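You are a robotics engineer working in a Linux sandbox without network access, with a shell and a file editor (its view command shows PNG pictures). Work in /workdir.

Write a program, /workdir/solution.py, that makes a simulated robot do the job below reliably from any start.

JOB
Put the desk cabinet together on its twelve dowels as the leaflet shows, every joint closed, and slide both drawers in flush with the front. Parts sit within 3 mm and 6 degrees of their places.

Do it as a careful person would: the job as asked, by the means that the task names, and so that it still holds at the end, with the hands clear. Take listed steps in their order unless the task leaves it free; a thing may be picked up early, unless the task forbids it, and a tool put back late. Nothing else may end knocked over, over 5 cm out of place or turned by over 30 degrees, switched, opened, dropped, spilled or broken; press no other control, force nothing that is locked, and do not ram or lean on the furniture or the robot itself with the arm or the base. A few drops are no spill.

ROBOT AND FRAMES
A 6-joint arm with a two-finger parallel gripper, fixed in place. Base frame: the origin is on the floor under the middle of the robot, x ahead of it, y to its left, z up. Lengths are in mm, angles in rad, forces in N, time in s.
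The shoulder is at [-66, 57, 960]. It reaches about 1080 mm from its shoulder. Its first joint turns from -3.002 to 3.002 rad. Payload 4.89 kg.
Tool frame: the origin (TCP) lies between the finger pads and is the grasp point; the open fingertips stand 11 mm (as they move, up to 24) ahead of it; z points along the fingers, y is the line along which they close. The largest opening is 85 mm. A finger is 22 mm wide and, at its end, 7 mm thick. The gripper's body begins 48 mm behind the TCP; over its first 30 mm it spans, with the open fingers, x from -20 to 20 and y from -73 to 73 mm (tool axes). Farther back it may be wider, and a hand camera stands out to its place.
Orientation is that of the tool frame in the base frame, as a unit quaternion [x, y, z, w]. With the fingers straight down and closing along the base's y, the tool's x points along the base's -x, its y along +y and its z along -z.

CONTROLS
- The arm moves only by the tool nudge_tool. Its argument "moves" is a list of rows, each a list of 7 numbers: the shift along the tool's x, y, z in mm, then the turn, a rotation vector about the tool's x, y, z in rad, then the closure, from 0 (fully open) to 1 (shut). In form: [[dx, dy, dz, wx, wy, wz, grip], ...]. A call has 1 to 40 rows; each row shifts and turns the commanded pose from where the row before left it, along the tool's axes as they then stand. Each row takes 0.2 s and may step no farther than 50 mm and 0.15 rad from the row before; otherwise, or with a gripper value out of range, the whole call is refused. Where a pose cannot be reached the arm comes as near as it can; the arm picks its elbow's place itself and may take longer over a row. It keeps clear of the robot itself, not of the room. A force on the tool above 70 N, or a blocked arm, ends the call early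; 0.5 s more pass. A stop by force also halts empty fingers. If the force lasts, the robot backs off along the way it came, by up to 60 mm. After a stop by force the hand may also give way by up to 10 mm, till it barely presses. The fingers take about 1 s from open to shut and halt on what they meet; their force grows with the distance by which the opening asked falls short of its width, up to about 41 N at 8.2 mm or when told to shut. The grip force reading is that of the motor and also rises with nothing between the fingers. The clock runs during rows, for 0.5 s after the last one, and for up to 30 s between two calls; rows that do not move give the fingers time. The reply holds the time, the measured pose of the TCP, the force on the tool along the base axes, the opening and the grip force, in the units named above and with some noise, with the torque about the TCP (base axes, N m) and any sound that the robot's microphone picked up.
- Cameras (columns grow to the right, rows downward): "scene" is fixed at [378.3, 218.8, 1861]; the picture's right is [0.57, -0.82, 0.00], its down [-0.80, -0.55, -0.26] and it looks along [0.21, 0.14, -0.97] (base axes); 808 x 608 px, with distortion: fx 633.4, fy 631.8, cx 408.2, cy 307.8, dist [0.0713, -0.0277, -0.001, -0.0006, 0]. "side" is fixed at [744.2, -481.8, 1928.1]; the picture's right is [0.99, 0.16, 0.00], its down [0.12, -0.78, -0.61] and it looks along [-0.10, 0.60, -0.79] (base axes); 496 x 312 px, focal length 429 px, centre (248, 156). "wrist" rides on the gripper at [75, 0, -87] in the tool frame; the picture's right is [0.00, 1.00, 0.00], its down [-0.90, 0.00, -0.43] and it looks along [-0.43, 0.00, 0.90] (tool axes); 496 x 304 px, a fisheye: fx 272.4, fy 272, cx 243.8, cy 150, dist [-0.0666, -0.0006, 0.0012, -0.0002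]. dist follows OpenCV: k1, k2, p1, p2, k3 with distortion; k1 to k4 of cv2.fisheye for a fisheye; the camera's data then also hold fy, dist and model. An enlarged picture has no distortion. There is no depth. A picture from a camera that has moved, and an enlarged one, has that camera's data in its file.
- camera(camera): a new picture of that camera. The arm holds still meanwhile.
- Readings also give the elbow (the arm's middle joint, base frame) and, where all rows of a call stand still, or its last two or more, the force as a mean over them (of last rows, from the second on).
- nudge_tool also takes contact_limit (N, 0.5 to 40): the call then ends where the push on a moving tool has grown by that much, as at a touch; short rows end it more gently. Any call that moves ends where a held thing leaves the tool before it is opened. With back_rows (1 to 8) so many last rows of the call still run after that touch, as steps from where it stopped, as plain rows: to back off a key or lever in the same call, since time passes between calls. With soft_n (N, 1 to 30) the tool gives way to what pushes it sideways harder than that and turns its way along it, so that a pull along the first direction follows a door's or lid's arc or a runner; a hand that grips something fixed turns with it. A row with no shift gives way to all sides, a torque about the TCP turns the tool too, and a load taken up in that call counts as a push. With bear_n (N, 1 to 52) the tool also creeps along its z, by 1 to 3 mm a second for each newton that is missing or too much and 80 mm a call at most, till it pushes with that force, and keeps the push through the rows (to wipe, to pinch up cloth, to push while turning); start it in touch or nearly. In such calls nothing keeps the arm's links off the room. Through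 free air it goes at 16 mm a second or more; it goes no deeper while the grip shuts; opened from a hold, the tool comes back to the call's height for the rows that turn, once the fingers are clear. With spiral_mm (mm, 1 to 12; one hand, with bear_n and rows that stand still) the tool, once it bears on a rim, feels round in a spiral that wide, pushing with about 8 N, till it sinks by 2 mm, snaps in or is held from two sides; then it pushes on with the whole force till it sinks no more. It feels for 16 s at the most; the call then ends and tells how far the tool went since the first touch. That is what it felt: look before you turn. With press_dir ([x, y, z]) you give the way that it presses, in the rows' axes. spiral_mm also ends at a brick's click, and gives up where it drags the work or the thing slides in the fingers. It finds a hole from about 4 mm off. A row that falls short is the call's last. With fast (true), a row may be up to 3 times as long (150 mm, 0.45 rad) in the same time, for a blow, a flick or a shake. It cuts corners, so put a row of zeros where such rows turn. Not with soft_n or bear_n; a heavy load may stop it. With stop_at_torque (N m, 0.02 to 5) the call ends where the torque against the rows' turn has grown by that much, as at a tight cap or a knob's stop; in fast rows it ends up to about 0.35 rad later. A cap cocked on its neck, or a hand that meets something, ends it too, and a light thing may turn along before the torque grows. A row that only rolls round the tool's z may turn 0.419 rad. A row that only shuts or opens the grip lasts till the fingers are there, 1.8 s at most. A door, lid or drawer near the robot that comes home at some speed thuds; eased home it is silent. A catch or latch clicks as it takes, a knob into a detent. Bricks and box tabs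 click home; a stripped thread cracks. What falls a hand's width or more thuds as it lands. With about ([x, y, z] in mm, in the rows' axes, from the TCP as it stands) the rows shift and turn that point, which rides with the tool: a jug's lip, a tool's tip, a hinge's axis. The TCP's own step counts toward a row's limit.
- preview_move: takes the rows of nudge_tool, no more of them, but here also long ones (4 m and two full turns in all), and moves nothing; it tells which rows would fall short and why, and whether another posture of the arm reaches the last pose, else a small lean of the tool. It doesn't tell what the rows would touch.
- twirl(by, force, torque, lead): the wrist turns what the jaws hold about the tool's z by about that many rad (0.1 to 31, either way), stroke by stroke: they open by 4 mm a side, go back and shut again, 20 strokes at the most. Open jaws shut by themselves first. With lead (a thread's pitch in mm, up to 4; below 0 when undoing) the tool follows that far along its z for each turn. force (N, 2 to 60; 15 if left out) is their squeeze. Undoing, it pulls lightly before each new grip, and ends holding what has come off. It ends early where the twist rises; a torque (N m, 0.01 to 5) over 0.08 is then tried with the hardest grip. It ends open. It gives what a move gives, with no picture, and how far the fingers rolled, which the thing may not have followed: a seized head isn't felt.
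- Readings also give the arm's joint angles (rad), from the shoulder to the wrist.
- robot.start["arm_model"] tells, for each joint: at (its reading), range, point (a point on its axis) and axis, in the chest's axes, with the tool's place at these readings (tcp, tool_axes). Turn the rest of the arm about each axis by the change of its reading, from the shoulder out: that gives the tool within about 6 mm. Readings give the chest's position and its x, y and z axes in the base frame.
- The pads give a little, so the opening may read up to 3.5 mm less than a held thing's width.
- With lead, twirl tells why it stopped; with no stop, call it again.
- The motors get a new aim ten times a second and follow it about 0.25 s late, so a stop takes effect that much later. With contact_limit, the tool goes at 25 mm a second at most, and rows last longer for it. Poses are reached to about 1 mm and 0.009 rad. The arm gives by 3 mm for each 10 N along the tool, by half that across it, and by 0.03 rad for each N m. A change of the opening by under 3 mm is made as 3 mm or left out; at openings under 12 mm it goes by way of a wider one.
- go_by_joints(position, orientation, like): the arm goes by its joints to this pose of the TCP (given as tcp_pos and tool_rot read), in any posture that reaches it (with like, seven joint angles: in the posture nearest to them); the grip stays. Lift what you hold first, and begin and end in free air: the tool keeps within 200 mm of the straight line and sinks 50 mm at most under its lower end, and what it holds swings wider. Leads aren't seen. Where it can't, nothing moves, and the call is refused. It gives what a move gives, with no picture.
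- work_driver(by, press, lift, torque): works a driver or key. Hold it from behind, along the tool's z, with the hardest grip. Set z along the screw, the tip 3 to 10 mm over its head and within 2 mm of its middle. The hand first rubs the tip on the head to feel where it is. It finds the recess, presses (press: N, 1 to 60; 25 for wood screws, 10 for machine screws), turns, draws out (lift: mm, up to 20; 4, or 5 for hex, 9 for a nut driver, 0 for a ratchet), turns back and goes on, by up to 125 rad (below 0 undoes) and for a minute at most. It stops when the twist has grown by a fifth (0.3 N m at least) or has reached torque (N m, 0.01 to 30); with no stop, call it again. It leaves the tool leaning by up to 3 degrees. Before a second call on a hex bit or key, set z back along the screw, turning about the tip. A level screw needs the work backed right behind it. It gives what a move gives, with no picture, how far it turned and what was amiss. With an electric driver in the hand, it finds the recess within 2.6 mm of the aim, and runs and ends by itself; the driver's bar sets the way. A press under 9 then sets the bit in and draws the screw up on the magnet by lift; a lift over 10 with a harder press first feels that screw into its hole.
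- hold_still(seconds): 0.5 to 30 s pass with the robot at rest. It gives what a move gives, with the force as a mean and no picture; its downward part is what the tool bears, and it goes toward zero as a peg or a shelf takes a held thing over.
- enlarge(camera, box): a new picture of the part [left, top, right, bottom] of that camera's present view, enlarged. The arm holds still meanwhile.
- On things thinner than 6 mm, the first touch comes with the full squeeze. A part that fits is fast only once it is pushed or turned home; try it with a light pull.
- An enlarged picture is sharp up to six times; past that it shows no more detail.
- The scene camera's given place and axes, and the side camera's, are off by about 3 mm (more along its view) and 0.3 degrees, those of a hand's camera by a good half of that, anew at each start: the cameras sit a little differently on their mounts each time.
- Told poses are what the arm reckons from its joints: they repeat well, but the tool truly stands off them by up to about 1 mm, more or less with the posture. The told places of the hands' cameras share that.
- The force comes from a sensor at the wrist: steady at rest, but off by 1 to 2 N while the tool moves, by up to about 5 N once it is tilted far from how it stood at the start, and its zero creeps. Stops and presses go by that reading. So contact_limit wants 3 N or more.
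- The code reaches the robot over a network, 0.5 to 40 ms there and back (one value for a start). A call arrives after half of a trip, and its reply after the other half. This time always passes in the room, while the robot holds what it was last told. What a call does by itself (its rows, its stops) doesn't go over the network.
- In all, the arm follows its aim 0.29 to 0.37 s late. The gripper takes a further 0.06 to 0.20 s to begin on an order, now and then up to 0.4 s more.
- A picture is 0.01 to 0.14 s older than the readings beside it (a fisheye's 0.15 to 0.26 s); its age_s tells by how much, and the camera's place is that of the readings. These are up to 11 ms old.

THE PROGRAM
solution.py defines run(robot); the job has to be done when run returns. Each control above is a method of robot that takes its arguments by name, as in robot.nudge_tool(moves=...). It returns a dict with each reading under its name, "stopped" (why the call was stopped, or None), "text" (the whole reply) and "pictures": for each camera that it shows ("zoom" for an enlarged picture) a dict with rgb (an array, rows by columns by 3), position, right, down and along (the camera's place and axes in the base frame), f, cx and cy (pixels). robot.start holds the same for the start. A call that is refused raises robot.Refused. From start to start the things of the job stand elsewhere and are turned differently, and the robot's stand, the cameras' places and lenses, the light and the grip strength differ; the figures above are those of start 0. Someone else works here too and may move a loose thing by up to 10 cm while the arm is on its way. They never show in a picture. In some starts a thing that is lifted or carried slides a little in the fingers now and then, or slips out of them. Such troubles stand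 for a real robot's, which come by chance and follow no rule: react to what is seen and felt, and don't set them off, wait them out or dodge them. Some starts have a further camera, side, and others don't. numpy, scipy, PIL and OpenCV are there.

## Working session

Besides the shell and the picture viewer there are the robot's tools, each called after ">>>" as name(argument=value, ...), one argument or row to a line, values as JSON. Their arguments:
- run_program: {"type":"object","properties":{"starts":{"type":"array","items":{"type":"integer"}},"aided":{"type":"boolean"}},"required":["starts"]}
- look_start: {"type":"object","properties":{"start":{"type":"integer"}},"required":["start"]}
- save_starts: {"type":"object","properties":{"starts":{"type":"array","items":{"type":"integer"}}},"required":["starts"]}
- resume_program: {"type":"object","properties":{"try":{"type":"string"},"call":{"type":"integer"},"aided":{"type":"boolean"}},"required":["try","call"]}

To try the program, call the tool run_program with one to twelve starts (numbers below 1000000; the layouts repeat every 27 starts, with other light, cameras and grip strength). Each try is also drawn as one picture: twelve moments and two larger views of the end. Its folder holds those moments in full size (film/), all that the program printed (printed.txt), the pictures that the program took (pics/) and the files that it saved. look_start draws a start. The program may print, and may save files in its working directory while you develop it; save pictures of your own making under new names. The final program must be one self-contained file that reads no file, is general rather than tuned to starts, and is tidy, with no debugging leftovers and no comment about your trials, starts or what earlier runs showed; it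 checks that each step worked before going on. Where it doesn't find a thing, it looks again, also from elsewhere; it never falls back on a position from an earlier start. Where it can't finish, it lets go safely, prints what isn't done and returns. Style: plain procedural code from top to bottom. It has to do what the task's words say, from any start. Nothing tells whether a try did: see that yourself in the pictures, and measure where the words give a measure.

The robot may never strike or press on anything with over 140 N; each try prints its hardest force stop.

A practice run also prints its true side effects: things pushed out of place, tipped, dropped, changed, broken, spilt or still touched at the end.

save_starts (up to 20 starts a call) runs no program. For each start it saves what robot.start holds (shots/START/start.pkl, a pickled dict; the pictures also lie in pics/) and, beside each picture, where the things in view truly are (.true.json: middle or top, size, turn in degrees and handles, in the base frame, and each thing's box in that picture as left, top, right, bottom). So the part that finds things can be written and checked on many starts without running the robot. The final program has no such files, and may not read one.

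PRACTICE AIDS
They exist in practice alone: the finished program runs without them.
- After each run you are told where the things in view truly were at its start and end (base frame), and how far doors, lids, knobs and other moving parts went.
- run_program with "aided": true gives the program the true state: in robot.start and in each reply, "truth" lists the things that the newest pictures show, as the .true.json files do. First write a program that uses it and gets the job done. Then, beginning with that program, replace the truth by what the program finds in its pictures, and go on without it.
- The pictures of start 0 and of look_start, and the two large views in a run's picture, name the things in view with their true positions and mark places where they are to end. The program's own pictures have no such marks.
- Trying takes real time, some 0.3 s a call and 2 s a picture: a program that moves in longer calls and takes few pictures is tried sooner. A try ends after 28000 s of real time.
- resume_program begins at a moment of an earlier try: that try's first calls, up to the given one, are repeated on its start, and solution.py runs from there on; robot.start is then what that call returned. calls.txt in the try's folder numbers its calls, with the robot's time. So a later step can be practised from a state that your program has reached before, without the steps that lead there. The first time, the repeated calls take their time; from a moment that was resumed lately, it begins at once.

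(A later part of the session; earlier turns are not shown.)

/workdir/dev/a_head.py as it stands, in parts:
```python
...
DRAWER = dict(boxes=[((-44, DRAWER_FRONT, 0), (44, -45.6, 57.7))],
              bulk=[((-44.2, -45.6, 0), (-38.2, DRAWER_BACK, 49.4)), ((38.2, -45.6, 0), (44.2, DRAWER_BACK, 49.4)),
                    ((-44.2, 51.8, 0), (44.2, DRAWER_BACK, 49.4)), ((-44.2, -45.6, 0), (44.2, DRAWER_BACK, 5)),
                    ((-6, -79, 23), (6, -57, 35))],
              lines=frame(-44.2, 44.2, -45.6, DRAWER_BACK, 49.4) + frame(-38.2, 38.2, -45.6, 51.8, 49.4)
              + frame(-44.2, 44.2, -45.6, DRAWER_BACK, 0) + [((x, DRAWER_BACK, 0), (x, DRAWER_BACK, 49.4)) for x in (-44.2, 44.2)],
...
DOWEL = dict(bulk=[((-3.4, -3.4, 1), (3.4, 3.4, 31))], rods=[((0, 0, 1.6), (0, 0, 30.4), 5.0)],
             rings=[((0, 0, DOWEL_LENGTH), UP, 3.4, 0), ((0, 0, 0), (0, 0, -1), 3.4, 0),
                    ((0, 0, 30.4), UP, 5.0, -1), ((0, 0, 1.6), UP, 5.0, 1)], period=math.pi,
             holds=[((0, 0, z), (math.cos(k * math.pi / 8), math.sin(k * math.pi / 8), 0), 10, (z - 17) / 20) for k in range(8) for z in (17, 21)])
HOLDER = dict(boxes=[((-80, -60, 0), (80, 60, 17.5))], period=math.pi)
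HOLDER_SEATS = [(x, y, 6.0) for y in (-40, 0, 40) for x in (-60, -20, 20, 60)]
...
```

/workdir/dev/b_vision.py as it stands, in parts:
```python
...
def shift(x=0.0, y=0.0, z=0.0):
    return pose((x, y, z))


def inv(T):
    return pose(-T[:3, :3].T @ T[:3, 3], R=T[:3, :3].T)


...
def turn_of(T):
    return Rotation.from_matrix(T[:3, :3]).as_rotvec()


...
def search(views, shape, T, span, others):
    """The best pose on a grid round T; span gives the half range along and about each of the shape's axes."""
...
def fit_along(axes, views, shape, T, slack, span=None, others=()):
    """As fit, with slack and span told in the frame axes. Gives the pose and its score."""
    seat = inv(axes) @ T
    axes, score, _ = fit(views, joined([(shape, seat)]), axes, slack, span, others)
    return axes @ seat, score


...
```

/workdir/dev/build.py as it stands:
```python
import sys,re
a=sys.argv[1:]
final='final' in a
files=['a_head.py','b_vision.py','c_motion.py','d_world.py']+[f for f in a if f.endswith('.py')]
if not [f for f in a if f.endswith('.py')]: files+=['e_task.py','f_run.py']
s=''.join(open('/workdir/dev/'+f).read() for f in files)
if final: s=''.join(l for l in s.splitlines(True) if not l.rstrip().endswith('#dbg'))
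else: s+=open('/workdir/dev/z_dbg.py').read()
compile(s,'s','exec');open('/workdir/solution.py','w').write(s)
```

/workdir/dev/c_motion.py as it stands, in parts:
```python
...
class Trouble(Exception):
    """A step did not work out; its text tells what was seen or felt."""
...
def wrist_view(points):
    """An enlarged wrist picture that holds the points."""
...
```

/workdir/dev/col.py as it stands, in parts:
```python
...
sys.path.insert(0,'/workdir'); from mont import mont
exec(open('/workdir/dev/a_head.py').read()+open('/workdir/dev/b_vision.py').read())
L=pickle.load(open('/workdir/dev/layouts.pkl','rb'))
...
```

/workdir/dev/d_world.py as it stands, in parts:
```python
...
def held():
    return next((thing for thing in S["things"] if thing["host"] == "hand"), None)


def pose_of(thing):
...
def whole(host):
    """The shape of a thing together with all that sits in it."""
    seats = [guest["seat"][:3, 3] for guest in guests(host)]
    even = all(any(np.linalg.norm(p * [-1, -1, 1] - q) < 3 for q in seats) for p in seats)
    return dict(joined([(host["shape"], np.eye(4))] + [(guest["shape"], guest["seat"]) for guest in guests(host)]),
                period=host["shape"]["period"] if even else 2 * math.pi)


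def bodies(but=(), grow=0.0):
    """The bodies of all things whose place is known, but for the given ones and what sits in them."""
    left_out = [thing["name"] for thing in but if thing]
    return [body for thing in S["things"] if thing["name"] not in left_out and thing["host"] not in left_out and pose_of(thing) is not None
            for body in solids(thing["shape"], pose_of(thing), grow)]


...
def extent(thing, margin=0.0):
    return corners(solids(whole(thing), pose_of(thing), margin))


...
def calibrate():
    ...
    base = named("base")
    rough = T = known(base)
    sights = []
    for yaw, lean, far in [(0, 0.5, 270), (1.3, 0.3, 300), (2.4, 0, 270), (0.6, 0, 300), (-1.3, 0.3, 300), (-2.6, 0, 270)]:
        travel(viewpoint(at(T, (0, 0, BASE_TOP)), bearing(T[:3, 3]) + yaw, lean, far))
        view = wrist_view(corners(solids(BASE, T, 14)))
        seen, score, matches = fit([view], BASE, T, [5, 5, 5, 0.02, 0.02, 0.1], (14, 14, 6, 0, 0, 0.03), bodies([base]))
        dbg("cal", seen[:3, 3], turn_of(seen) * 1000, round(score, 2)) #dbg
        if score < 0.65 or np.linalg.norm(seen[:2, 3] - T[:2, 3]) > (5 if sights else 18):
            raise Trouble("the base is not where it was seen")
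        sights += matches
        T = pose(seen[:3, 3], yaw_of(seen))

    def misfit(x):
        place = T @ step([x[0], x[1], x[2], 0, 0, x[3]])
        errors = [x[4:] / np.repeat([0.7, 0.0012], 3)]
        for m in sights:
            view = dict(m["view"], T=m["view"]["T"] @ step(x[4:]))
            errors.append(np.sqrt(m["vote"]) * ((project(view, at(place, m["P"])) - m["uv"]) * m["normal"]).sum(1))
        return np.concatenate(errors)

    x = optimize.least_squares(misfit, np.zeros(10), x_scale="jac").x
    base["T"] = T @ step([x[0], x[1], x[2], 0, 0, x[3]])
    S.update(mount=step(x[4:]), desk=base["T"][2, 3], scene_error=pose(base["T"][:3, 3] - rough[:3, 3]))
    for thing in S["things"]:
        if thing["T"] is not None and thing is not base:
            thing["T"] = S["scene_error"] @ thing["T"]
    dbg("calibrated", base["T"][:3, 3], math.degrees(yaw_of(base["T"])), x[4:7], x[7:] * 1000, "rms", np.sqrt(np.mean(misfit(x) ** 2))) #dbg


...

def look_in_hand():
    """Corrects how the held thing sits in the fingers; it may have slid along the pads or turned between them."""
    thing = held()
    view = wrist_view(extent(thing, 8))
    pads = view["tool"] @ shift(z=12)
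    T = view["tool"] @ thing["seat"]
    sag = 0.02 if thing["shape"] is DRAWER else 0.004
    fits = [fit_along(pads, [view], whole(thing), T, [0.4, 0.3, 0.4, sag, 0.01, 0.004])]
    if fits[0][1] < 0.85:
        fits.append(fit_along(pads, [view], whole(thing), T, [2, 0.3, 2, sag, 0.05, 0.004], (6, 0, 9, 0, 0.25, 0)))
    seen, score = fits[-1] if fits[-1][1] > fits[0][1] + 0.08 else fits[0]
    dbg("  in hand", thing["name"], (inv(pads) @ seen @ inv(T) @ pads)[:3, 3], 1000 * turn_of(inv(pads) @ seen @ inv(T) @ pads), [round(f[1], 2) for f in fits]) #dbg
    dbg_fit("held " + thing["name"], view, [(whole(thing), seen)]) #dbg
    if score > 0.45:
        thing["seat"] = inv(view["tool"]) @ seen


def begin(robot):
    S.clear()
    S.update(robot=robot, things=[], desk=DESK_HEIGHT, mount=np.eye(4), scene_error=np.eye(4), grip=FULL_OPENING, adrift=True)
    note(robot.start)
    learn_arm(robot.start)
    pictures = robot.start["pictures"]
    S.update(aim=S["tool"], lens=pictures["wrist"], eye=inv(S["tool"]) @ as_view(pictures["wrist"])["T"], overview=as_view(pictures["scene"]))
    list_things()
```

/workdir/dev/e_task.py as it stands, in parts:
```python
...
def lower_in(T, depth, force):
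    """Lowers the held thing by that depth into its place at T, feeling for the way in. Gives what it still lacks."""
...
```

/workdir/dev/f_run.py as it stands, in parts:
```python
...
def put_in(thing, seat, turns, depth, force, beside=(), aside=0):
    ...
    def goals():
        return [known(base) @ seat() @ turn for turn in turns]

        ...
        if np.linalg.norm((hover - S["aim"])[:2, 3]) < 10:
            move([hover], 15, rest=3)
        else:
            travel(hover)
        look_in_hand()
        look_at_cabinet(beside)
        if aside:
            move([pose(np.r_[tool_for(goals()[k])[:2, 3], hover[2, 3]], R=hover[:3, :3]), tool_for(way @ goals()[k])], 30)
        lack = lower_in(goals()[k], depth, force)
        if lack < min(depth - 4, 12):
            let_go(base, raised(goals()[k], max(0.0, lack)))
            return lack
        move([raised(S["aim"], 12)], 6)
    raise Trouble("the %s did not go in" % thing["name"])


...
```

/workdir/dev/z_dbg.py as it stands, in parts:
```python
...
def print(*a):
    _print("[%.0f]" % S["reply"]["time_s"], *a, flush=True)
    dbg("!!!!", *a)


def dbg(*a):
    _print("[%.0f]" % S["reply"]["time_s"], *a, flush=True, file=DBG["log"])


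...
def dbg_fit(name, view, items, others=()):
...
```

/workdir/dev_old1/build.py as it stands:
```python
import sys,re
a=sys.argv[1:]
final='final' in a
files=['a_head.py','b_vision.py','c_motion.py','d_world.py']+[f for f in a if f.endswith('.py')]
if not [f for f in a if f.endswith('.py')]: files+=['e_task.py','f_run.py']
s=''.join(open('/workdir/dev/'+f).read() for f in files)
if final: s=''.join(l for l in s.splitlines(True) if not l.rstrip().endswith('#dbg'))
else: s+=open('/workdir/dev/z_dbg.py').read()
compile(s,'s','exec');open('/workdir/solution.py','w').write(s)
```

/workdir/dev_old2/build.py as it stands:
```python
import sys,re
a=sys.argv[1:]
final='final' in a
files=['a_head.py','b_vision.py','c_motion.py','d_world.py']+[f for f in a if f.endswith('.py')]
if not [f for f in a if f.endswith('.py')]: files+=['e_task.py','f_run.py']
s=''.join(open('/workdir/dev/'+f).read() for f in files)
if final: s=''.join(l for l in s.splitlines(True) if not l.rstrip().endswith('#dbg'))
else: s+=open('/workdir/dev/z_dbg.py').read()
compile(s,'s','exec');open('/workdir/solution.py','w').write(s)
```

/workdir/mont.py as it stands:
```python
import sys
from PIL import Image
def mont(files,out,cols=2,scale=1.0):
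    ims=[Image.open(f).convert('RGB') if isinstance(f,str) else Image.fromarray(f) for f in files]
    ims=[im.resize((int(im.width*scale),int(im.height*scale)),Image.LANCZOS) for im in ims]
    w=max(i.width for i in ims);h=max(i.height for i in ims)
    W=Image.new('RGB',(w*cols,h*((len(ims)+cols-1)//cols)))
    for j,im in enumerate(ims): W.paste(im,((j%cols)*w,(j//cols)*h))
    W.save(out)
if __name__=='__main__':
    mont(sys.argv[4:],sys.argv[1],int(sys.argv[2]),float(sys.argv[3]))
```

>>> run_program(
  starts=[8],
)

```text
start 8: the program ran to its end; ended at 147 s after 61 calls; force stops 0; side effects: none; picture: runs/016_start8/film.png
truly, at the start (base frame, mm): cabinet base middle [627.0, 264.0, 750.0], turned 38.0 degrees; beech dowel middle [355.0, 476.0, 762.0], turned -69.0 degrees; beech dowel middle [369.0, 438.0, 762.0], turned -69.0 degrees; beech dowel middle [383.0, 401.0, 762.0], turned -69.0 degrees; beech dowel middle [397.0, 363.0, 762.0], turned -69.0 degrees; beech dowel middle [393.0, 490.0, 762.0], turned -69.0 degrees; beech dowel middle [407.0, 452.0, 762.0], turned -69.0 degrees; beech dowel middle [421.0, 415.0, 762.0], turned -69.0 degrees; beech dowel middle [435.0, 377.0, 762.0], turned -69.0 degrees; beech dowel middle [430.0, 504.0, 762.0], turned -69.0 degrees; beech dowel middle [444.0, 466.0, 762.0], turned -69.0 degrees; beech dowel middle [458.0, 429.0, 762.0], turned -69.0 degrees; beech dowel middle [472.0, 391.0, 762.0], turned -69.0 degrees; cabinet upright middle [809.0, 362.0, 770.0], turned 21.0 degrees; cabinet upright middle [747.0, 141.0, 770.0], turned 48.0 degrees; cabinet upright middle [921.0, 101.0, 770.0], turned -42.0 degrees
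truly, at the end (base frame, mm): cabinet base middle [627.0, 264.0, 750.0], turned 38.0 degrees; beech dowel middle [355.0, 476.0, 762.0], turned -69.0 degrees; beech dowel middle [369.0, 438.0, 762.0], turned -69.0 degrees; beech dowel middle [383.0, 401.0, 762.0], turned -69.0 degrees; beech dowel middle [397.0, 363.0, 762.0], turned -69.0 degrees; beech dowel middle [393.0, 490.0, 762.0], turned -69.0 degrees; beech dowel middle [407.0, 452.0, 762.0], turned -69.0 degrees; beech dowel middle [421.0, 415.0, 762.0], turned -69.0 degrees; beech dowel middle [435.0, 377.0, 762.0], turned -69.0 degrees; beech dowel middle [430.0, 504.0, 762.0], turned -69.0 degrees; beech dowel middle [444.0, 466.0, 762.0], turned -69.0 degrees; beech dowel middle [458.0, 429.0, 762.0], turned -69.0 degrees; beech dowel middle [472.0, 391.0, 762.0], turned -69.0 degrees; cabinet upright middle [809.0, 362.0, 770.0], turned 21.0 degrees; cabinet upright middle [747.0, 141.0, 770.0], turned 48.0 degrees; cabinet upright middle [921.0, 101.0, 770.0], turned -42.0 degrees
[37] find the parts: the base is not where it was seen
[73] find the parts: the base is not where it was seen
[110] find the parts: the base is not where it was seen
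[147] find the parts: the base is not where it was seen
[147] Not done: find the parts, lower dowel, lower dowel, lower dowel, lower dowel, lower dowel, lower dowel, middle upright, bring the cabinet within reach, outer upright, outer upright, make room for the drawers, back panel, back panel, put the rack back, upper dowel, upper dowel, upper dowel, upper dowel, upper dowel, upper dowel, top, drawer, drawer
```

```bash
cd /workdir/runs/016_start8; cat log.txt | head -60; ls . pics | head -60
```

```text
[0] === step 0 find the parts () real 0 cpu 0
[11]   found leaflet [900.1 404.8 740. ] -48 0.99
[11]   found top [512.3 624.5 740. ] 126 0.87
[11]   found base [629.9 264.4 740. ] 38 0.94
[11]   found drawer 1 [895.6 213.5 740. ] -40 0.95
[11]   found drawer 2 [1032.7   88.6  740. ] 140 0.91
[11]   found dowel block [415.7 435.3 740. ] 111 0.9
[11]   found rack [935.9 -21.7 740. ] 110 0.95
[11]   found upright 1 [813.2 364.6 740. ] 110 0.89
[11]   found upright 2 [750.4 142.8 740. ] 138 0.93
[11]   found upright 3 [924.3 101.9 740. ] 48 0.84
[24] cal [625.3 261.4 738.5] [ -3.6  -0.2 655.4] 0.97
[28] cal [629.4 261.3 739.1] [ -1.2  -2.9 655.6] 0.98
[32] cal [630.5 264.6 740.2] [  0.3  -2.6 656.7] 0.98
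[37] cal [627.1 260.4 740.2] [ -1.9  -1.7 656.3] 0.97
[37] !!!! find the parts: the base is not where it was seen
[52]   check leaflet [-0.6  0.4  2.4] 0.99
[52]   check top [ 0.  -0.   2.7] 0.84
[52]   check base [-0.7  1.3  3.3] 0.94
[52]   check drawer 1 [-0.4  0.6  0.1] 0.95
[52]   check drawer 2 [-0.8  0.9  1.7] 0.91
[52]   check dowel block [-0.1 -0.   3.5] 0.9
[52]   check rack [-0.  -0.1  1.7] 0.95
[52]   check upright 1 [-0.1 -0.1  0.2] 0.91
[52]   check upright 2 [-0.  -0.   0.3] 0.93
[52]   check upright 3 [-0. -0. -0.] 0.84
[54]   check leaflet [-0.6  0.4  2.4] 0.99
[54]   check top [ 0.  -0.   2.6] 0.84
[54]   check base [-0.7  1.3  3.3] 0.94
[54]   check drawer 1 [-0.4  0.6  0.2] 0.95
[54]   check drawer 2 [-0.8  1.   1.7] 0.91
[54]   check dowel block [-0.  -0.   3.6] 0.9
[54]   check rack [-0.  -0.1  1.7] 0.95
[54]   check upright 1 [-0.1  0.   0.1] 0.9
[54]   check upright 2 [-0.  -0.   0.3] 0.94
[54]   check upright 3 [-0.1 -0.  -0.1] 0.84
[61] cal [624.9 261.1 738.6] [ -3.5  -0.3 655.2] 0.97
[65] cal [629.3 261.3 739.3] [ -1.2  -3.1 655.5] 0.98
[69] cal [630.5 264.5 740.1] [  0.4  -1.9 656.8] 0.98
[73] cal [626.9 260.3 740.3] [ -2.3  -1.7 656. ] 0.98
[73] !!!! find the parts: the base is not where it was seen
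[88]   check leaflet [-0.6  0.4  2.4] 0.99
[88]   check top [ 0.  -0.1  2.7] 0.85
[88]   check base [-0.7  1.3  3.3] 0.94
[88]   check drawer 1 [-0.3  0.6  0.1] 0.95
[88]   check drawer 2 [-0.8  1.   1.7] 0.91
[88]   check dowel block [-0.   0.   3.5] 0.9
[88]   check rack [-0.1 -0.   1.9] 0.95
[88]   check upright 1 [-0.1  0.   0.1] 0.91
[88]   check upright 2 [-0.  -0.   0.3] 0.93
[88]   check upright 3 [-0.  -0.  -0.1] 0.84
[90]   check leaflet [-0.6  0.4  2.4] 0.99
[90]   check top [ 0.  -0.   2.6] 0.84
[90]   check base [-0.7  1.3  3.3] 0.94
[90]   check drawer 1 [-0.4  0.6  0.1] 0.95
[90]   check drawer 2 [-0.8  0.9  1.6] 0.91
[90]   check dowel block [-0.  -0.   3.7] 0.89
[90]   check rack [-0.  -0.   1.7] 0.95
[90]   check upright 1 [-0.1 -0.1  0.2] 0.91
[90]   check upright 2 [-0.  -0.   0.3] 0.93
.:
calls.txt
film
film.png
log.txt
pics
printed.txt
solution.py
state00_0.0.pkl

pics:
000_scene.json
000_scene.png
000_side.json
000_side.png
000_wrist.json
000_wrist.png
005_scene.json
005_scene.png
006_zoom.json
006_zoom.png
007_zoom.json
007_zoom.png
008_zoom.json
008_zoom.png
010_zoom.json
010_zoom.png
013_zoom.json
013_zoom.png
015_zoom.json
015_zoom.png
018_zoom.json
018_zoom.png
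020_zoom.json
020_zoom.png
027_scene.json
027_scene.png
029_scene.json
029_scene.png
032_zoom.json
032_zoom.png
034_zoom.json
034_zoom.png
037_zoom.json
037_zoom.png
039_zoom.json
039_zoom.png
046_scene.json
046_scene.png
048_scene.json
048_scene.png
051_zoom.json
051_zoom.png
053_zoom.json
053_zoom.png
056_zoom.json
056_zoom.png
058_zoom.json
058_zoom.png
065_scene.json
```

```bash
cd /workdir; python3 - <<'E'
p='dev/d_world.py'; s=open(p).read()
s=s.replace('''(5 if sights else 18)''','''(12 if sights else 20)''')
s=s.replace('''    x = optimize.least_squares(misfit, np.zeros(10), x_scale="jac").x
''','''    x = optimize.least_squares(misfit, np.zeros(10), x_scale="jac").x
    if np.sqrt(np.mean(misfit(x) ** 2)) > 1.2:
        raise Trouble("the pictures of the base do not agree")
''')
open(p,'w').write(s)
E
python3 dev/build.py
```

```text
(no output)
```

>>> run_program(
  starts=[8],
)

```text
start 8: the program ran to its end; ended at 208 s after 124 calls; force stops 0; side effects: none; picture: runs/017_start8/film.png
truly, at the start (base frame, mm): cabinet base middle [627.0, 264.0, 750.0], turned 38.0 degrees; beech dowel middle [355.0, 476.0, 762.0], turned -69.0 degrees; beech dowel middle [369.0, 438.0, 762.0], turned -69.0 degrees; beech dowel middle [383.0, 401.0, 762.0], turned -69.0 degrees; beech dowel middle [397.0, 363.0, 762.0], turned -69.0 degrees; beech dowel middle [393.0, 490.0, 762.0], turned -69.0 degrees; beech dowel middle [407.0, 452.0, 762.0], turned -69.0 degrees; beech dowel middle [421.0, 415.0, 762.0], turned -69.0 degrees; beech dowel middle [435.0, 377.0, 762.0], turned -69.0 degrees; beech dowel middle [430.0, 504.0, 762.0], turned -69.0 degrees; beech dowel middle [444.0, 466.0, 762.0], turned -69.0 degrees; beech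 dowel middle [458.0, 429.0, 762.0], turned -69.0 degrees; beech dowel middle [472.0, 391.0, 762.0], turned -69.0 degrees; cabinet upright middle [809.0, 362.0, 770.0], turned 21.0 degrees; cabinet upright middle [747.0, 141.0, 770.0], turned 48.0 degrees; cabinet upright middle [921.0, 101.0, 770.0], turned -42.0 degrees
truly, at the end (base frame, mm): cabinet base middle [627.0, 264.0, 750.0], turned 38.0 degrees; beech dowel middle [355.0, 476.0, 762.0], turned -69.0 degrees; beech dowel middle [612.0, 302.0, 766.0], turned -53.0 degrees; beech dowel middle [517.0, 230.0, 764.0], turned -83.0 degrees; beech dowel middle [566.0, 167.0, 764.0], turned -82.0 degrees; beech dowel middle [393.0, 490.0, 762.0], turned -69.0 degrees; beech dowel middle [407.0, 452.0, 762.0], turned -69.0 degrees; beech dowel middle [421.0, 415.0, 762.0], turned -69.0 degrees; beech dowel middle [651.0, 232.0, 764.0], turned -82.0 degrees; beech dowel middle [430.0, 504.0, 762.0], turned -69.0 degrees; beech dowel middle [444.0, 466.0, 762.0], turned -69.0 degrees; beech dowel middle [458.0, 429.0, 762.0], turned -69.0 degrees; beech dowel middle [472.0, 391.0, 762.0], turned -69.0 degrees; cabinet upright middle [809.0, 362.0, 770.0], turned 21.0 degrees; cabinet upright middle [747.0, 141.0, 770.0], turned 48.0 degrees; cabinet upright middle [921.0, 101.0, 770.0], turned -42.0 degrees
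[183] lower dowel: the dowel 11 is not in its place
[198] lower dowel: the dowel 11 was not found
[203] lower dowel: the dowel 11 was not found
[208] lower dowel: the dowel 11 was not found
[208] Not done: lower dowel, lower dowel, lower dowel, middle upright, bring the cabinet within reach, outer upright, outer upright, make room for the drawers, back panel, back panel, put the rack back, upper dowel, upper dowel, upper dowel, upper dowel, upper dowel, upper dowel, top, drawer, drawer
```

```bash
cd /workdir/runs/017_start8; grep -v "check\|found" log.txt | head -120; ls *.jpg
```

```text
[0] === step 0 find the parts () real 0 cpu 0
[23] cal [625.4 261.3 738.4] [ -3.8  -0.3 655.3] 0.97
[27] cal [629.3 261.3 739.1] [ -1.1  -2.9 655.5] 0.98
[31] cal [630.5 264.6 740.2] [  0.2  -2.5 656.8] 0.98
[36] cal [627.1 260.3 740.2] [ -2.4  -1.5 656.3] 0.98
[41] cal [623.7 264.8 739.4] [ -1.4   2.4 655.8] 0.96
[46] cal [627.4 267.4 740.1] [  1.9   0.8 656.5] 0.97
[46] calibrated [627.1 263.9 740.1] 37.66002657472116 [0.7 2.4 1.3] [-1.1  3.4  0.8] rms 0.293922391431931
[46] === step 1 lower dowel (-108.0, -40.0, False) real 28 cpu 7
[46] pick dowel 9 lean 0 room 5.6 [ 0.  0. 41.] False
[57]   look dowel block [ 0.8 -1.2  0.2] 0 0.85
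[57]   seat dowel 9 [ 0.1 -0.2  0. ] [ 0.1  0.5 -0. ] 0.8
[61]   gripped 9.9 [-0.8 -0.2  0.1]
[67]   in hand dowel 9 [ 0.2 -0.2 -0.1] [ 3.6  4.4 -0. ] [0.51, 0.53]
[67]   look base [-0.1  0.3  0.1] 0 0.98
[70]   lowered -1.5 [ 0.1 -0.1]
[77]   touch -0.34
[79]        press -0.54 [-1.4  0.7 25.3]
[80]   pressed -0.34
[81] === step 2 lower dowel (-108.0, 40.0, False) real 47 cpu 7
[81] pick dowel 10 lean 0 room 5.6 [ 0.  0. 41.] False
[90]   look dowel block [ 0.1 -0.1  0.4] 0 0.84
[90]   seat dowel 10 [ 0.  -0.3  0. ] [ 0.3  0.7 -0. ] 0.81
[95]   gripped 9.9 [-0.5 -0.2  0. ]
[100]   in hand dowel 10 [-0.1 -0.3 -0. ] [ 1.4  4.  -0. ] [0.55, 0.6]
[100]   look base [ 0.1 -0.1 -0.2] 1 0.91
[104]   lowered -1.4 [-0.1  0.2]
[111]   touch 0.16
[113]        press -0.34 [-1.7  1.4 27.2]
[114]   pressed -0.14
[115] === step 3 lower dowel (0.0, -40.0, False) real 67 cpu 8
[115] pick dowel 5 lean 0 room 5.6 [ 0.  0. 41.] False
[122]   look dowel block [-0.2 -0.3  0.4] 0 0.81
[122]   seat dowel 5 [ 0.  -0.2  0. ] [ 0.3  0.7 -0. ] 0.78
[126]   gripped 9.9 [-0.3  0.1  0.3]
[132]   in hand dowel 5 [-0.2 -0.5 -0.1] [-3.1 -1.8 -0. ] [0.7, 0.6]
[132]   look base [ 0.2 -0.2 -0. ] 0 0.9
[135]   lowered -1.6 [-0.2  0.1]
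[142]   touch -0.24
[144]        press -0.44 [-1.6  0.4 22.3]
[145]   pressed -0.24
[146] === step 4 lower dowel (0.0, 40.0, False) real 86 cpu 8
[146] pick dowel 11 lean 0 room 5.6 [ 0.  0. 41.] False
[156]   look dowel block [0.2 0.4 0.5] 0 0.85
[156]   seat dowel 11 [ 0.  -0.3  0. ] [ 0.3  0.7 -0. ] 0.79
[160]   gripped 9.9 [-0.4 -0.4  0.2]
[166]   in hand dowel 11 [-2.8 -0.4  3.4] [-1.3 47.4 -0. ] [0.5, 0.66]
[166]   look base [-0.2  0.1 -0.1] -1 0.85
[169]   lowered 8.0 [ 0.2 -0.3]
[171]        press 7.95 [ 0.1 -0.1 11. ]
[172]        press 7.75 [ 0.3  0.4 15. ]
[173]        press 6.85 [ 1.5  1.5 14.1]
[175]        press 6.75 [ 1.2  1.7 16.3]
[183] !!!! lower dowel: the dowel 11 is not in its place
[208] !!!! Not done: lower dowel, lower dowel, lower dowel, middle upright, bring the cabinet within reach, outer upright, outer upright, make room for the drawers, back panel, back panel, put the rack back, upper dowel, upper dowel, upper dowel, upper dowel, upper dowel, upper dowel, top, drawer, drawer
f0056_001_dowel_block.jpg
f0067_002_held_dowel_9.jpg
f0067_003_base.jpg
f0090_004_dowel_block.jpg
f0100_005_held_dowel_10.jpg
f0100_006_base.jpg
f0121_007_dowel_block.jpg
f0131_008_held_dowel_5.jpg
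f0131_009_base.jpg
f0155_010_dowel_block.jpg
f0165_011_held_dowel_11.jpg
f0165_012_base.jpg
```

```bash
cd /workdir; python3 mont.py pics/a.png 3 0.7 runs/017_start8/f0067_002* runs/017_start8/f0100_005* runs/017_start8/f0131_008* runs/017_start8/f0165_011* runs/017_start8/f0165_012* runs/017_start8/f0155_010*
```

```text
(no output)
```

View /workdir/pics/a.png

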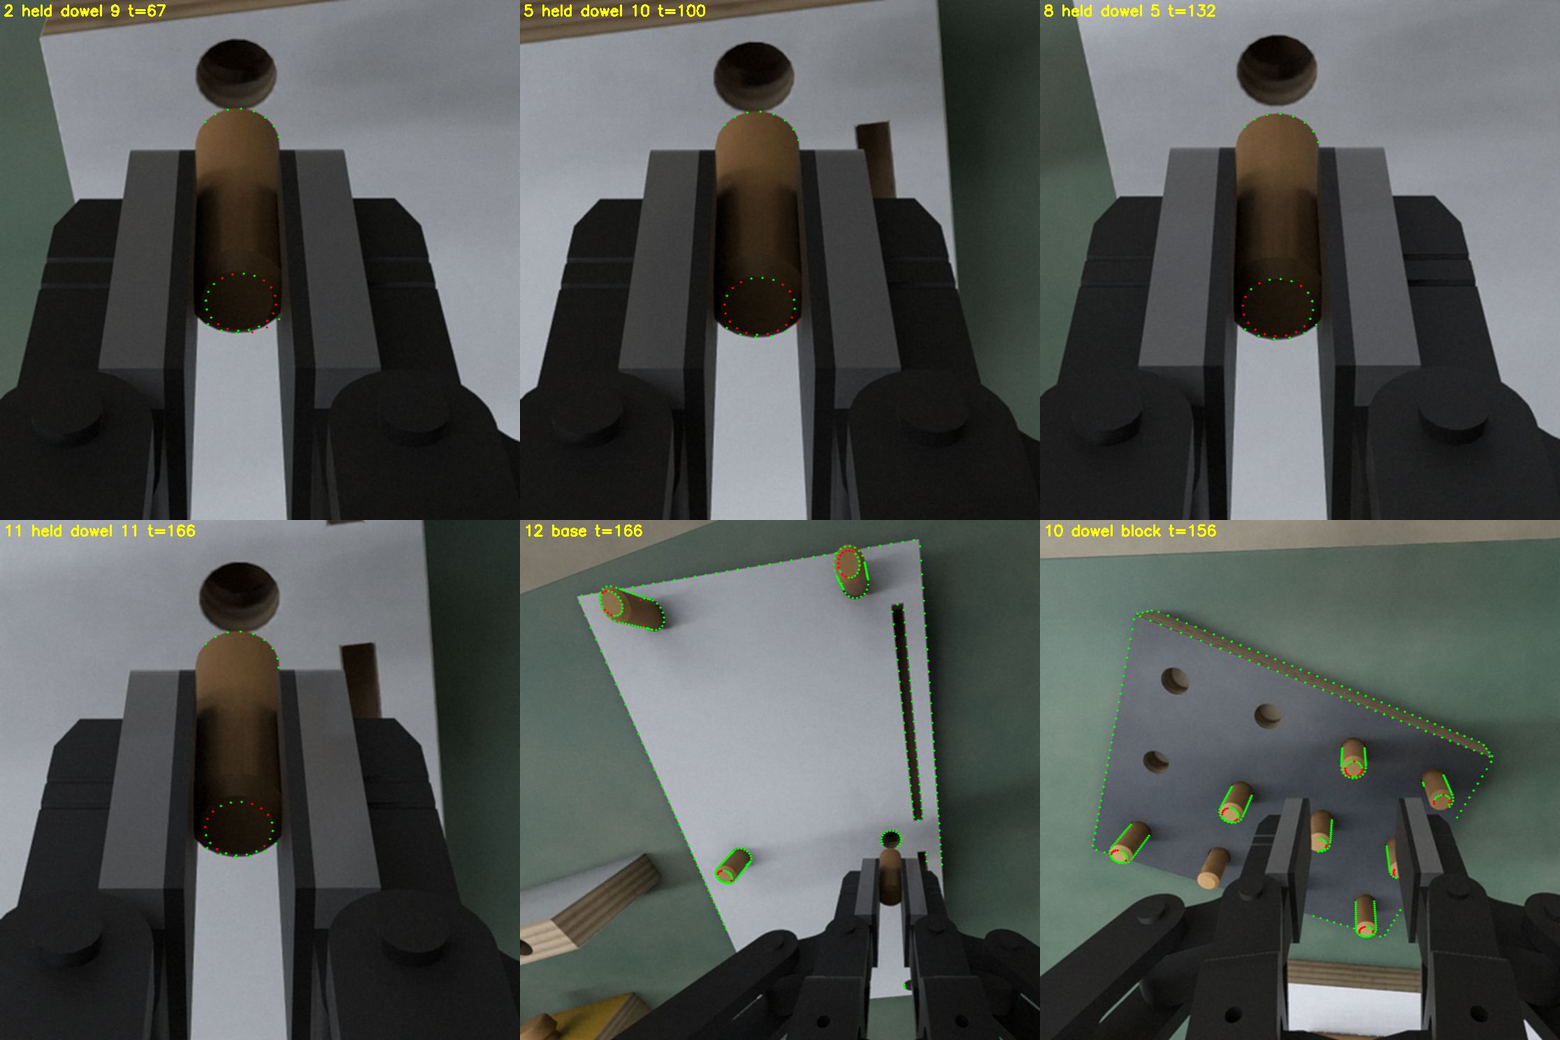

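```bash
cd /workdir; python3 - <<'E'
p='dev/a_head.py'; s=open(p).read()
s=s.replace('''HOLDER = dict(''','''HELD_DOWEL = dict(DOWEL, rings=DOWEL["rings"][2:])    # between the fingers, only its outline shows
HOLDER = dict(''',1)
open(p,'w').write(s)
p='dev/d_world.py'; s=open(p).read()
a=s.index('def look_in_hand'); b=s.index('def begin')
s=s[:a]+'''def look_in_hand():
    """Corrects how the held thing sits in the fingers; it may have slid along the pads or turned between them."""
    thing = held()
    view = wrist_view(extent(thing, 8))
    pads = view["tool"] @ shift(z=12)
    T = view["tool"] @ thing["seat"]
    shape, across = (HELD_DOWEL, 0.0) if thing["shape"] is DOWEL else (whole(thing), 1.0)
    sag = 0.02 if thing["shape"] is DRAWER else 0.004
    others = bodies([thing])
    fits = [fit_along(pads, [view], shape, T, [0.1 + 0.3 * across, 0.3, 0.4, sag, 0.01, 0.004], None, others)]
    if fits[0][1] < 0.85:
        fits.append(fit_along(pads, [view], shape, T, [0.1 + 2 * across, 0.3, 2, sag, 0.05, 0.004], (6 * across, 0, 9, 0, 0.25, 0), others))
    seen, score = fits[-1] if fits[-1][1] > fits[0][1] + 0.1 else fits[0]
    dbg("  in hand", thing["name"], (inv(pads) @ seen @ inv(T) @ pads)[:3, 3], 1000 * turn_of(inv(pads) @ seen @ inv(T) @ pads), [round(f[1], 2) for f in fits]) #dbg
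    dbg_fit("held " + thing["name"], view, [(shape, seen)], others) #dbg
    if score > 0.45:
        thing["seat"] = inv(view["tool"]) @ seen


'''+s[b:]
open(p,'w').write(s)
p='dev/f_run.py'; s=open(p).read()
s=s.replace('''        lack = lower_in(goals()[k], depth, force)
''','''        lack = lower_in(goals()[k], depth, force)
        if lack > 2:
            look_in_hand()
            lack = pose_of(thing)[2, 3] - goals()[k][2, 3]
''')
open(p,'w').write(s)
E
python3 dev/build.py; ls runs/017_start8/*.pkl; grep -n "146\.\|145\." runs/017_start8/calls.txt | cut -c1-150
```

```text
runs/017_start8/state00_0.0.pkl
runs/017_start8/state01_45.7.pkl
runs/017_start8/state02_81.2.pkl
runs/017_start8/state03_114.8.pkl
runs/017_start8/state04_146.1.pkl
84:84 145.3 s nudge_tool
85:85 146.1 s nudge_tool
```

```bash
cd /workdir; cat > dev/res.py <<'E'
import sys,glob,re
run=glob.glob('/workdir/runs/%03d_*'%int(sys.argv[1]))
run=[r for r in run if len(sys.argv)<4 or r.endswith('start'+sys.argv[3])][0]
f=sorted(glob.glob(run+'/state%02d_*.pkl'%int(sys.argv[2])))[-1]
t=float(re.search(r'_([\d.]+)\.pkl',f).group(1))
calls=[l.split() for l in open(run+'/calls.txt') if l[0].isdigit()]
c=[c for c in calls if abs(float(c[1])-t)<0.051][-1]
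open('/workdir/dev/resume.txt','w').write(f)
print(run.split('/')[-1],'call',c)
E
python3 dev/res.py 17 4
```

```text
017_start8 call ['85', '146.1', 's', 'nudge_tool']
```

>>> resume_program(
  try="017_start8",
  call=85,
)

```text
start 8: the program ran to its end; ended at 841 s after 381 calls; force stops 0; side effects: none; picture: runs/018_start8/film.png
truly, at the start (base frame, mm): cabinet base middle [627.0, 264.0, 750.0], turned 38.0 degrees; beech dowel middle [355.0, 476.0, 762.0], turned -69.0 degrees; beech dowel middle [369.0, 438.0, 762.0], turned -69.0 degrees; beech dowel middle [383.0, 401.0, 762.0], turned -69.0 degrees; beech dowel middle [397.0, 363.0, 762.0], turned -69.0 degrees; beech dowel middle [393.0, 490.0, 762.0], turned -69.0 degrees; beech dowel middle [407.0, 452.0, 762.0], turned -69.0 degrees; beech dowel middle [421.0, 415.0, 762.0], turned -69.0 degrees; beech dowel middle [435.0, 377.0, 762.0], turned -69.0 degrees; beech dowel middle [430.0, 504.0, 762.0], turned -69.0 degrees; beech dowel middle [444.0, 466.0, 762.0], turned -69.0 degrees; beech dowel middle [458.0, 429.0, 762.0], turned -69.0 degrees; beech dowel middle [472.0, 391.0, 762.0], turned -69.0 degrees; cabinet upright middle [809.0, 362.0, 770.0], turned 21.0 degrees; cabinet upright middle [747.0, 141.0, 770.0], turned 48.0 degrees; cabinet upright middle [921.0, 101.0, 770.0], turned -42.0 degrees
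truly, at the end (base frame, mm): cabinet base middle [760.0, 368.0, 750.0], turned 37.0 degrees; beech dowel middle [823.0, 465.0, 764.0], turned -109.0 degrees; beech dowel middle [650.0, 335.0, 764.0], turned -87.0 degrees; beech dowel middle [737.0, 400.0, 817.0], turned -109.0 degrees; cabinet upright middle [675.0, 303.0, 791.0], turned -142.0 degrees; cabinet upright middle [761.0, 368.0, 791.0], turned 37.0 degrees; cabinet upright middle [847.0, 434.0, 791.0], turned -143.0 degrees; thin back panel middle [684.0, 379.0, 786.0], turned 37.0 degrees; yellow drawer middle [885.0, 205.0, 769.0], turned -40.0 degrees; thin back panel middle [772.0, 443.0, 786.0], turned 37.0 degrees; teal drawer middle [1034.0, 96.0, 769.0], turned 140.0 degrees; cabinet top middle [761.0, 369.0, 843.0], turned -142.0 degrees; dowel block middle [414.0, 434.0, 749.0], turned -69.0 degrees
[737] top: the top is not in its place
[760] top: no way was found to take the top
[805] top: no way was found to take the top
[841] top: the top was not found
[841] Not done: top, drawer, drawer
```

```bash
cd /workdir/runs/018_start8; grep -v "check\|found" log.txt | cut -c1-200 | head -330
```

```text
[146] === step 4 lower dowel (0.0, 40.0, False) real 74 cpu 0
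[146] pick dowel 11 lean 0 room 5.6 [ 0.  0. 41.] False
[156]   look dowel block [0.1 0.2 0.4] 0 0.85
[156]   seat dowel 11 [ 0.  -0.2  0. ] [ 0.3  0.4 -0. ] 0.77
[160]   gripped 9.9 [-0.4  0.   0.2]
[166]   in hand dowel 11 [ 0.  -0.5  0.2] [ 2.3  0.8 -0. ] [0.94]
[166]   look base [-0.2  0.1 -0.1] -2 0.85
[169]   lowered -2.0 [ 0.2 -0.1]
[176]   touch -0.04
[178]        press -0.24 [-1.2  2.  23.7]
[180]   pressed -0.04
[180] === step 5 lower dowel (108.0, -40.0, False) real 95 cpu 1
[180] pick dowel 6 lean 0 room 5.6 [ 0.  0. 41.] False
[188]   look dowel block [-0.2 -0.   0.5] 0 0.8
[188]   seat dowel 6 [ 0.  -0.3  0.1] [ 0.4  0.5 -0. ] 0.77
[192]   gripped 9.9 [ 0.3  0.3 -0.4]
[198]   in hand dowel 6 [-0.  -0.3  0.1] [ 0.6 -6.   0. ] [0.89]
[198]   look base [ 0.1 -0.1  0.2] 0 0.87
[201]   lowered -1.5 [0.2 0.2]
[208]   touch -0.14
[210]        press -0.24 [-1.2  1.9 20.4]
[211]   pressed -0.14
[212] === step 6 lower dowel (108.0, 40.0, False) real 115 cpu 2
[212] pick dowel 12 lean 0 room 5.6 [ 0.  0. 41.] False
[222]   look dowel block [0.2 0.1 0.4] 0 0.85
[222]   seat dowel 12 [ 0.2 -0.2  0.1] [ 0.4  0.5 -0. ] 0.74
[227]   gripped 9.9 [ 0.1 -0.4  0.4]
[232]   in hand dowel 12 [ 0.  -0.4  0.3] [-1.8  0.7 -0. ] [0.9]
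[232]   look base [-0.1  0.3 -0.2] -2 0.85
[236]   lowered -1.4 [ 0.1 -0.3]
[242]   touch -0.14
[245]        press -0.34 [-1.   0.4 21.2]
[246]   pressed -0.14
[246] === step 7 middle upright (0,) real 136 cpu 2
[246] pick upright 2 lean 0 room 8.0 [ 0.   0.  58.9] False
[257]   look upright 2 [-0.3 -1.1 -0.1] 3 0.98
[261]   gripped 18.1 [-0.1  0.6  0.7]
[266]   in hand upright 2 [-0.1 -0.6  0.3] [-1.3  0.3  0.5] [0.94]
[266]   look base [-0.  -0.   0.2] 3 0.87
[270]   lowered -0.1 [ 0.2 -0.3]
[277]   touch 0.06
[279]        press 0.06 [-3.9  1.4 23.1]
[280]        press 0.06 [-2.6  1.  29.1]
[281]   pressed -0.04
[282] === step 8 bring the cabinet within reach (False,) real 164 cpu 3
[282] === step 9 outer upright (-108.0,) real 164 cpu 3
[282] pick upright 1 lean 0 room 8.0 [ 0.   0.  58.9] False
[300]   look upright 1 [-1.  -2.2 -0.2] 4 0.96
[304]   gripped 18.1 [ 0.2 -0.1  0.2]
[312]   in hand upright 1 [-0.5 -0.6  0.3] [-1.3 -0.4  0.8] [0.95]
[312]   look base [0.6 0.5 0.1] -1 0.85
[316]   lowered -0.3 [-0.4 -0.2]
[323]   touch -0.04
[325]        press -0.04 [-3.9 -0.2 26.4]
[326]   pressed -0.04
[327] === step 10 outer upright (108.0,) real 200 cpu 3
[327] pick upright 3 lean 0 room 8.0 [ 0.   0.  58.9] False
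[339]   look upright 3 [-0.8 -0.1 -0.1] 6 0.97
[343]   gripped 18.1 [-1.  -0.1  2.1]
[350]   in hand upright 3 [-0.2 -0.5  0.2] [-1.4 -1.   1.6] [0.96]
[350]   look base [-0.3 -0.7 -0.5] 2 0.79
[355]   lowered -0.2 [-0.1 -0.1]
[362]   touch -0.04
[364]        press 0.06 [ 0.1 -0.7 20.5]
[366]        press 0.06 [-2.9  0.9 30.5]
[367]   pressed -0.04
[368] === step 11 make room for the drawers (True,) real 242 cpu 3
[368] === step 12 back panel (-54.0,) real 242 cpu 3
[368] pick back panel 2 lean 0 room 7.9 [ 0.   0.  68.9] False
[377]   look rack [ 0.2 -0.3  0. ] 1 0.95
[377]   seat back panel 2 [0.1 0.1 0. ] [ 0.4 -0.3 -1.2] 0.98
[381]   gripped 4.1 [-0.3  0.6  0.9]
[389]   in hand back panel 2 [ 0.1 -0.5  0.1] [-2.3  0.6  1. ] [0.94]
[389]   look base [ 0.3  0.4 -0.5] 0 0.86
[389]   seat upright 1 [-0.6 -0.2  0.1] [-9.   2.1  4.2] 0.93
[389]   seat upright 2 [-0.   0.3  0. ] [ 0.9 -1.9  6.3] 0.94
[398]   lowered -0.9 [0.1 0.1]
[405]   touch -0.64
[407]        press -0.84 [-2.2 -1.8 22.4]
[408]   pressed -0.64
[408] === step 13 back panel (54.0,) real 277 cpu 4
[408] pick back panel 1 lean 0 room 7.9 [ 0.   0.  68.9] False
[423]   look rack [ 0.1  0.2 -0. ] 0 0.96
[423]   seat back panel 1 [0.1 0.1 0.1] [ 0.   0.2 -0.5] 0.98
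[428]   gripped 4.1 [-0.7 -0.2  0. ]
[436]   in hand back panel 1 [-0.1 -0.5  0. ] [-1.9  1.8  1.3] [0.94]
[436]   look base [-0.1 -0.1 -0.2] -4 0.85
[436]   seat upright 2 [ 0.  -0.5  0. ] [-2.2  0.  -3.7] 0.92
[436]   seat upright 3 [-0.7 -0.4 -0. ] [1.7 0.7 7.4] 0.96
[445]   lowered -0.8 [-0.1 -0.4]
[452]   touch -0.64
[454]        press -0.94 [ 0.2 -0.1 19.3]
[455]   pressed -0.64
[456] === step 14 put the rack back () real 319 cpu 4
[456] === step 15 upper dowel (-108.0, -40.0, True) real 319 cpu 4
[456] pick dowel 1 lean 0 room 5.6 [ 0.  0. 41.] False
[462]   look dowel block [-0.2 -0.   0.5] 0 0.82
[462]   seat dowel 1 [ 0.1 -0.2  0. ] [ 0.3  0.5 -0. ] 0.75
[466]   gripped 9.9 [-0.2  0.3 -0.6]
[472]   in hand dowel 1 [-0.  -0.4 -0.1] [-1.5  0.3  0. ] [0.94]
[472]   look base [-0.2 -0.2 -0.6] 3 0.91
[472]   seat upright 1 [ 0.2  0.2 -0.5] [-1.7 -4.  -2.7] 0.92
[475]   lowered -1.7 [0.1 0.3]
[483]   touch -0.71
[485]        press -0.91 [-0.9  0.1 25. ]
[486]   pressed -0.71
[487] === step 16 upper dowel (-108.0, 40.0, True) real 345 cpu 5
[487] pick dowel 7 lean 0 room 5.6 [ 0.  0. 41.] False
[496]   look dowel block [ 0.  -0.3  0.7] 0 0.8
[496]   seat dowel 7 [ 0.1 -0.4  0.1] [ 0.6  0.5 -0. ] 0.75
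[501]   gripped 9.9 [-0.9 -0.3  0.4]
[506]   in hand dowel 7 [-0.  -0.4 -0. ] [-2.   0.5 -0. ] [0.93]
[506]   look base [-0.2  0.2 -0.2] 1 0.86
[506]   seat upright 1 [-0.1  0.2  0. ] [-0.2  2.4  3. ] 0.9
[510]   lowered -1.6 [ 0.4 -0.3]
[518]   touch -0.46
[520]        press -0.96 [-0.6  2.  25. ]
[521]   pressed -0.66
[522] === step 17 upper dowel (0.0, -40.0, True) real 371 cpu 6
[522] pick dowel 2 lean 0 room 5.6 [ 0.  0. 41.] False
[529]   look dowel block [-0.2  0.3  0.5] 1 0.8
[529]   seat dowel 2 [ 0.  -0.2  0. ] [ 0.3  0.4 -0. ] 0.77
[534]   gripped 9.9 [-0.7  0.2  0.6]
[539]   in hand dowel 2 [-0.  -0.4 -0.1] [-1.4  2.   0. ] [0.9]
[539]   look base [ 0.4 -0.5 -0. ] -3 0.82
[539]   seat upright 2 [ 0.1 -0.3 -0.1] [-1.2  1.3 -0.8] 0.91
[542]   lowered -1.6 [0.2 0.3]
[550]   touch -1.16
[552]        press -1.26 [-2.6  1.  22.1]
[553]   pressed -1.06
[554] === step 18 upper dowel (0.0, 40.0, True) real 397 cpu 7
[554] pick dowel 8 lean 0 room 5.6 [ 0.  0. 41.] False
[564]   look dowel block [ 0.3 -0.1  0.3] 0 0.84
[564]   seat dowel 8 [ 0.2 -0.2  0. ] [ 0.4  0.6 -0. ] 0.76
[569]   gripped 9.9 [-0.8  0.2  0.4]
[574]   in hand dowel 8 [-0.  -0.4 -0.2] [-1.2 -1.  -0. ] [0.91]
[574]   look base [0.  0.4 0.1] 2 0.88
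[574]   seat upright 2 [-0.2  0.1  0. ] [ 1.1 -1.9 -0.8] 0.92
[578]   lowered -1.7 [-0. -0.]
[586]   touch -1.12
[588]        press -1.32 [-0.3 -1.  22.7]
[588]   pressed -1.12
[589] === step 19 upper dowel (108.0, -40.0, True) real 424 cpu 7
[589] pick dowel 3 lean 0 room 5.6 [ 0.  0. 41.] False
[597]   look dowel block [-0.   0.1  0.6] 0 0.82
[597]   seat dowel 3 [ 0.  -0.3  0. ] [ 0.6  0.4 -0. ] 0.78
[602]   gripped 9.9 [-0.4  0.3 -0.1]
[607]   in hand dowel 3 [ 0.  -0.3  0.4] [1.2 1.2 0. ] [0.88]
[607]   look base [-0.1  0.1  0.1] -3 0.78
[607]   seat upright 3 [-0.   0.1  0.1] [-3.4  0.6 -5.6] 0.91
[611]   lowered -1.2 [ 0.  -0.4]
[619]   touch -1.13
[621]        press -1.33 [-2.2 -0.7 20.2]
[622]   pressed -1.13
[622] === step 20 upper dowel (108.0, 40.0, True) real 452 cpu 8
[622] pick dowel 4 lean 0 room 5.6 [ 0.  0. 41.] False
[632]   look dowel block [-0.  -0.2  0.4] 0 0.83
[632]   seat dowel 4 [ 0.  -0.2  0. ] [ 0.5 -0.  -0. ] 0.77
[637]   gripped 9.9 [-0.1  0.7  0.2]
[642]   in hand dowel 4 [-0.  -0.3 -0.1] [ 1.4 -8.   0. ] [0.89]
[642]   look base [-0.   0.2 -0.1] 0 0.77
[642]   seat upright 3 [ 0.2  0.2 -0.1] [3.1 1.1 1.7] 0.93
[645]   lowered -1.2 [ 0.4 -0.6]
[653]   touch -1.3
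[656]        press -1.6 [ 0.3  1.4 20.1]
[656]   pressed -1.4
[657] === step 21 top () real 481 cpu 9
[657] pick top lean 0 room 8.4 [ 0.   0.  43.8] False
[670]   look top [ 0.6 -2.9 -0.4] 4 0.8
[675]   gripped 44.0 [-1.   0.1  2.2]
[683]   in hand top [-0.5 -0.6  0.1] [-1.9 -3.6  0.1] [0.85]
[683]   look base [-0.1  0.1  0.2] 3 0.88
[689]   lowered -0.1 [-0.2 -0.3]
[697]   touch -0.04
[699]        press -0.04 [-1.1 -0.1 25.6]
[700]   pressed -0.14
[709]   touch 3.26
[711]        press 1.36 [-5.8 -4.4 17.6]
[713]        press 0.86 [-7.2 -3.1 37.3]
[714]        press 0.76 [-6.1 -3.3 41.1]
[716]   pressed 1.36
[729]   touch 19.86
[731]        press 19.96 [-0.8  1.9 21.3]
[733]        press 19.86 [-0.3  1.5 42.3]
[735]        press 19.86 [-2.2  3.2 50.2]
[736]   pressed 19.96
[737] !!!! top: the top is not in its place
[841] !!!! Not done: top, drawer, drawer
```

View /workdir/runs/018_start8/film.png

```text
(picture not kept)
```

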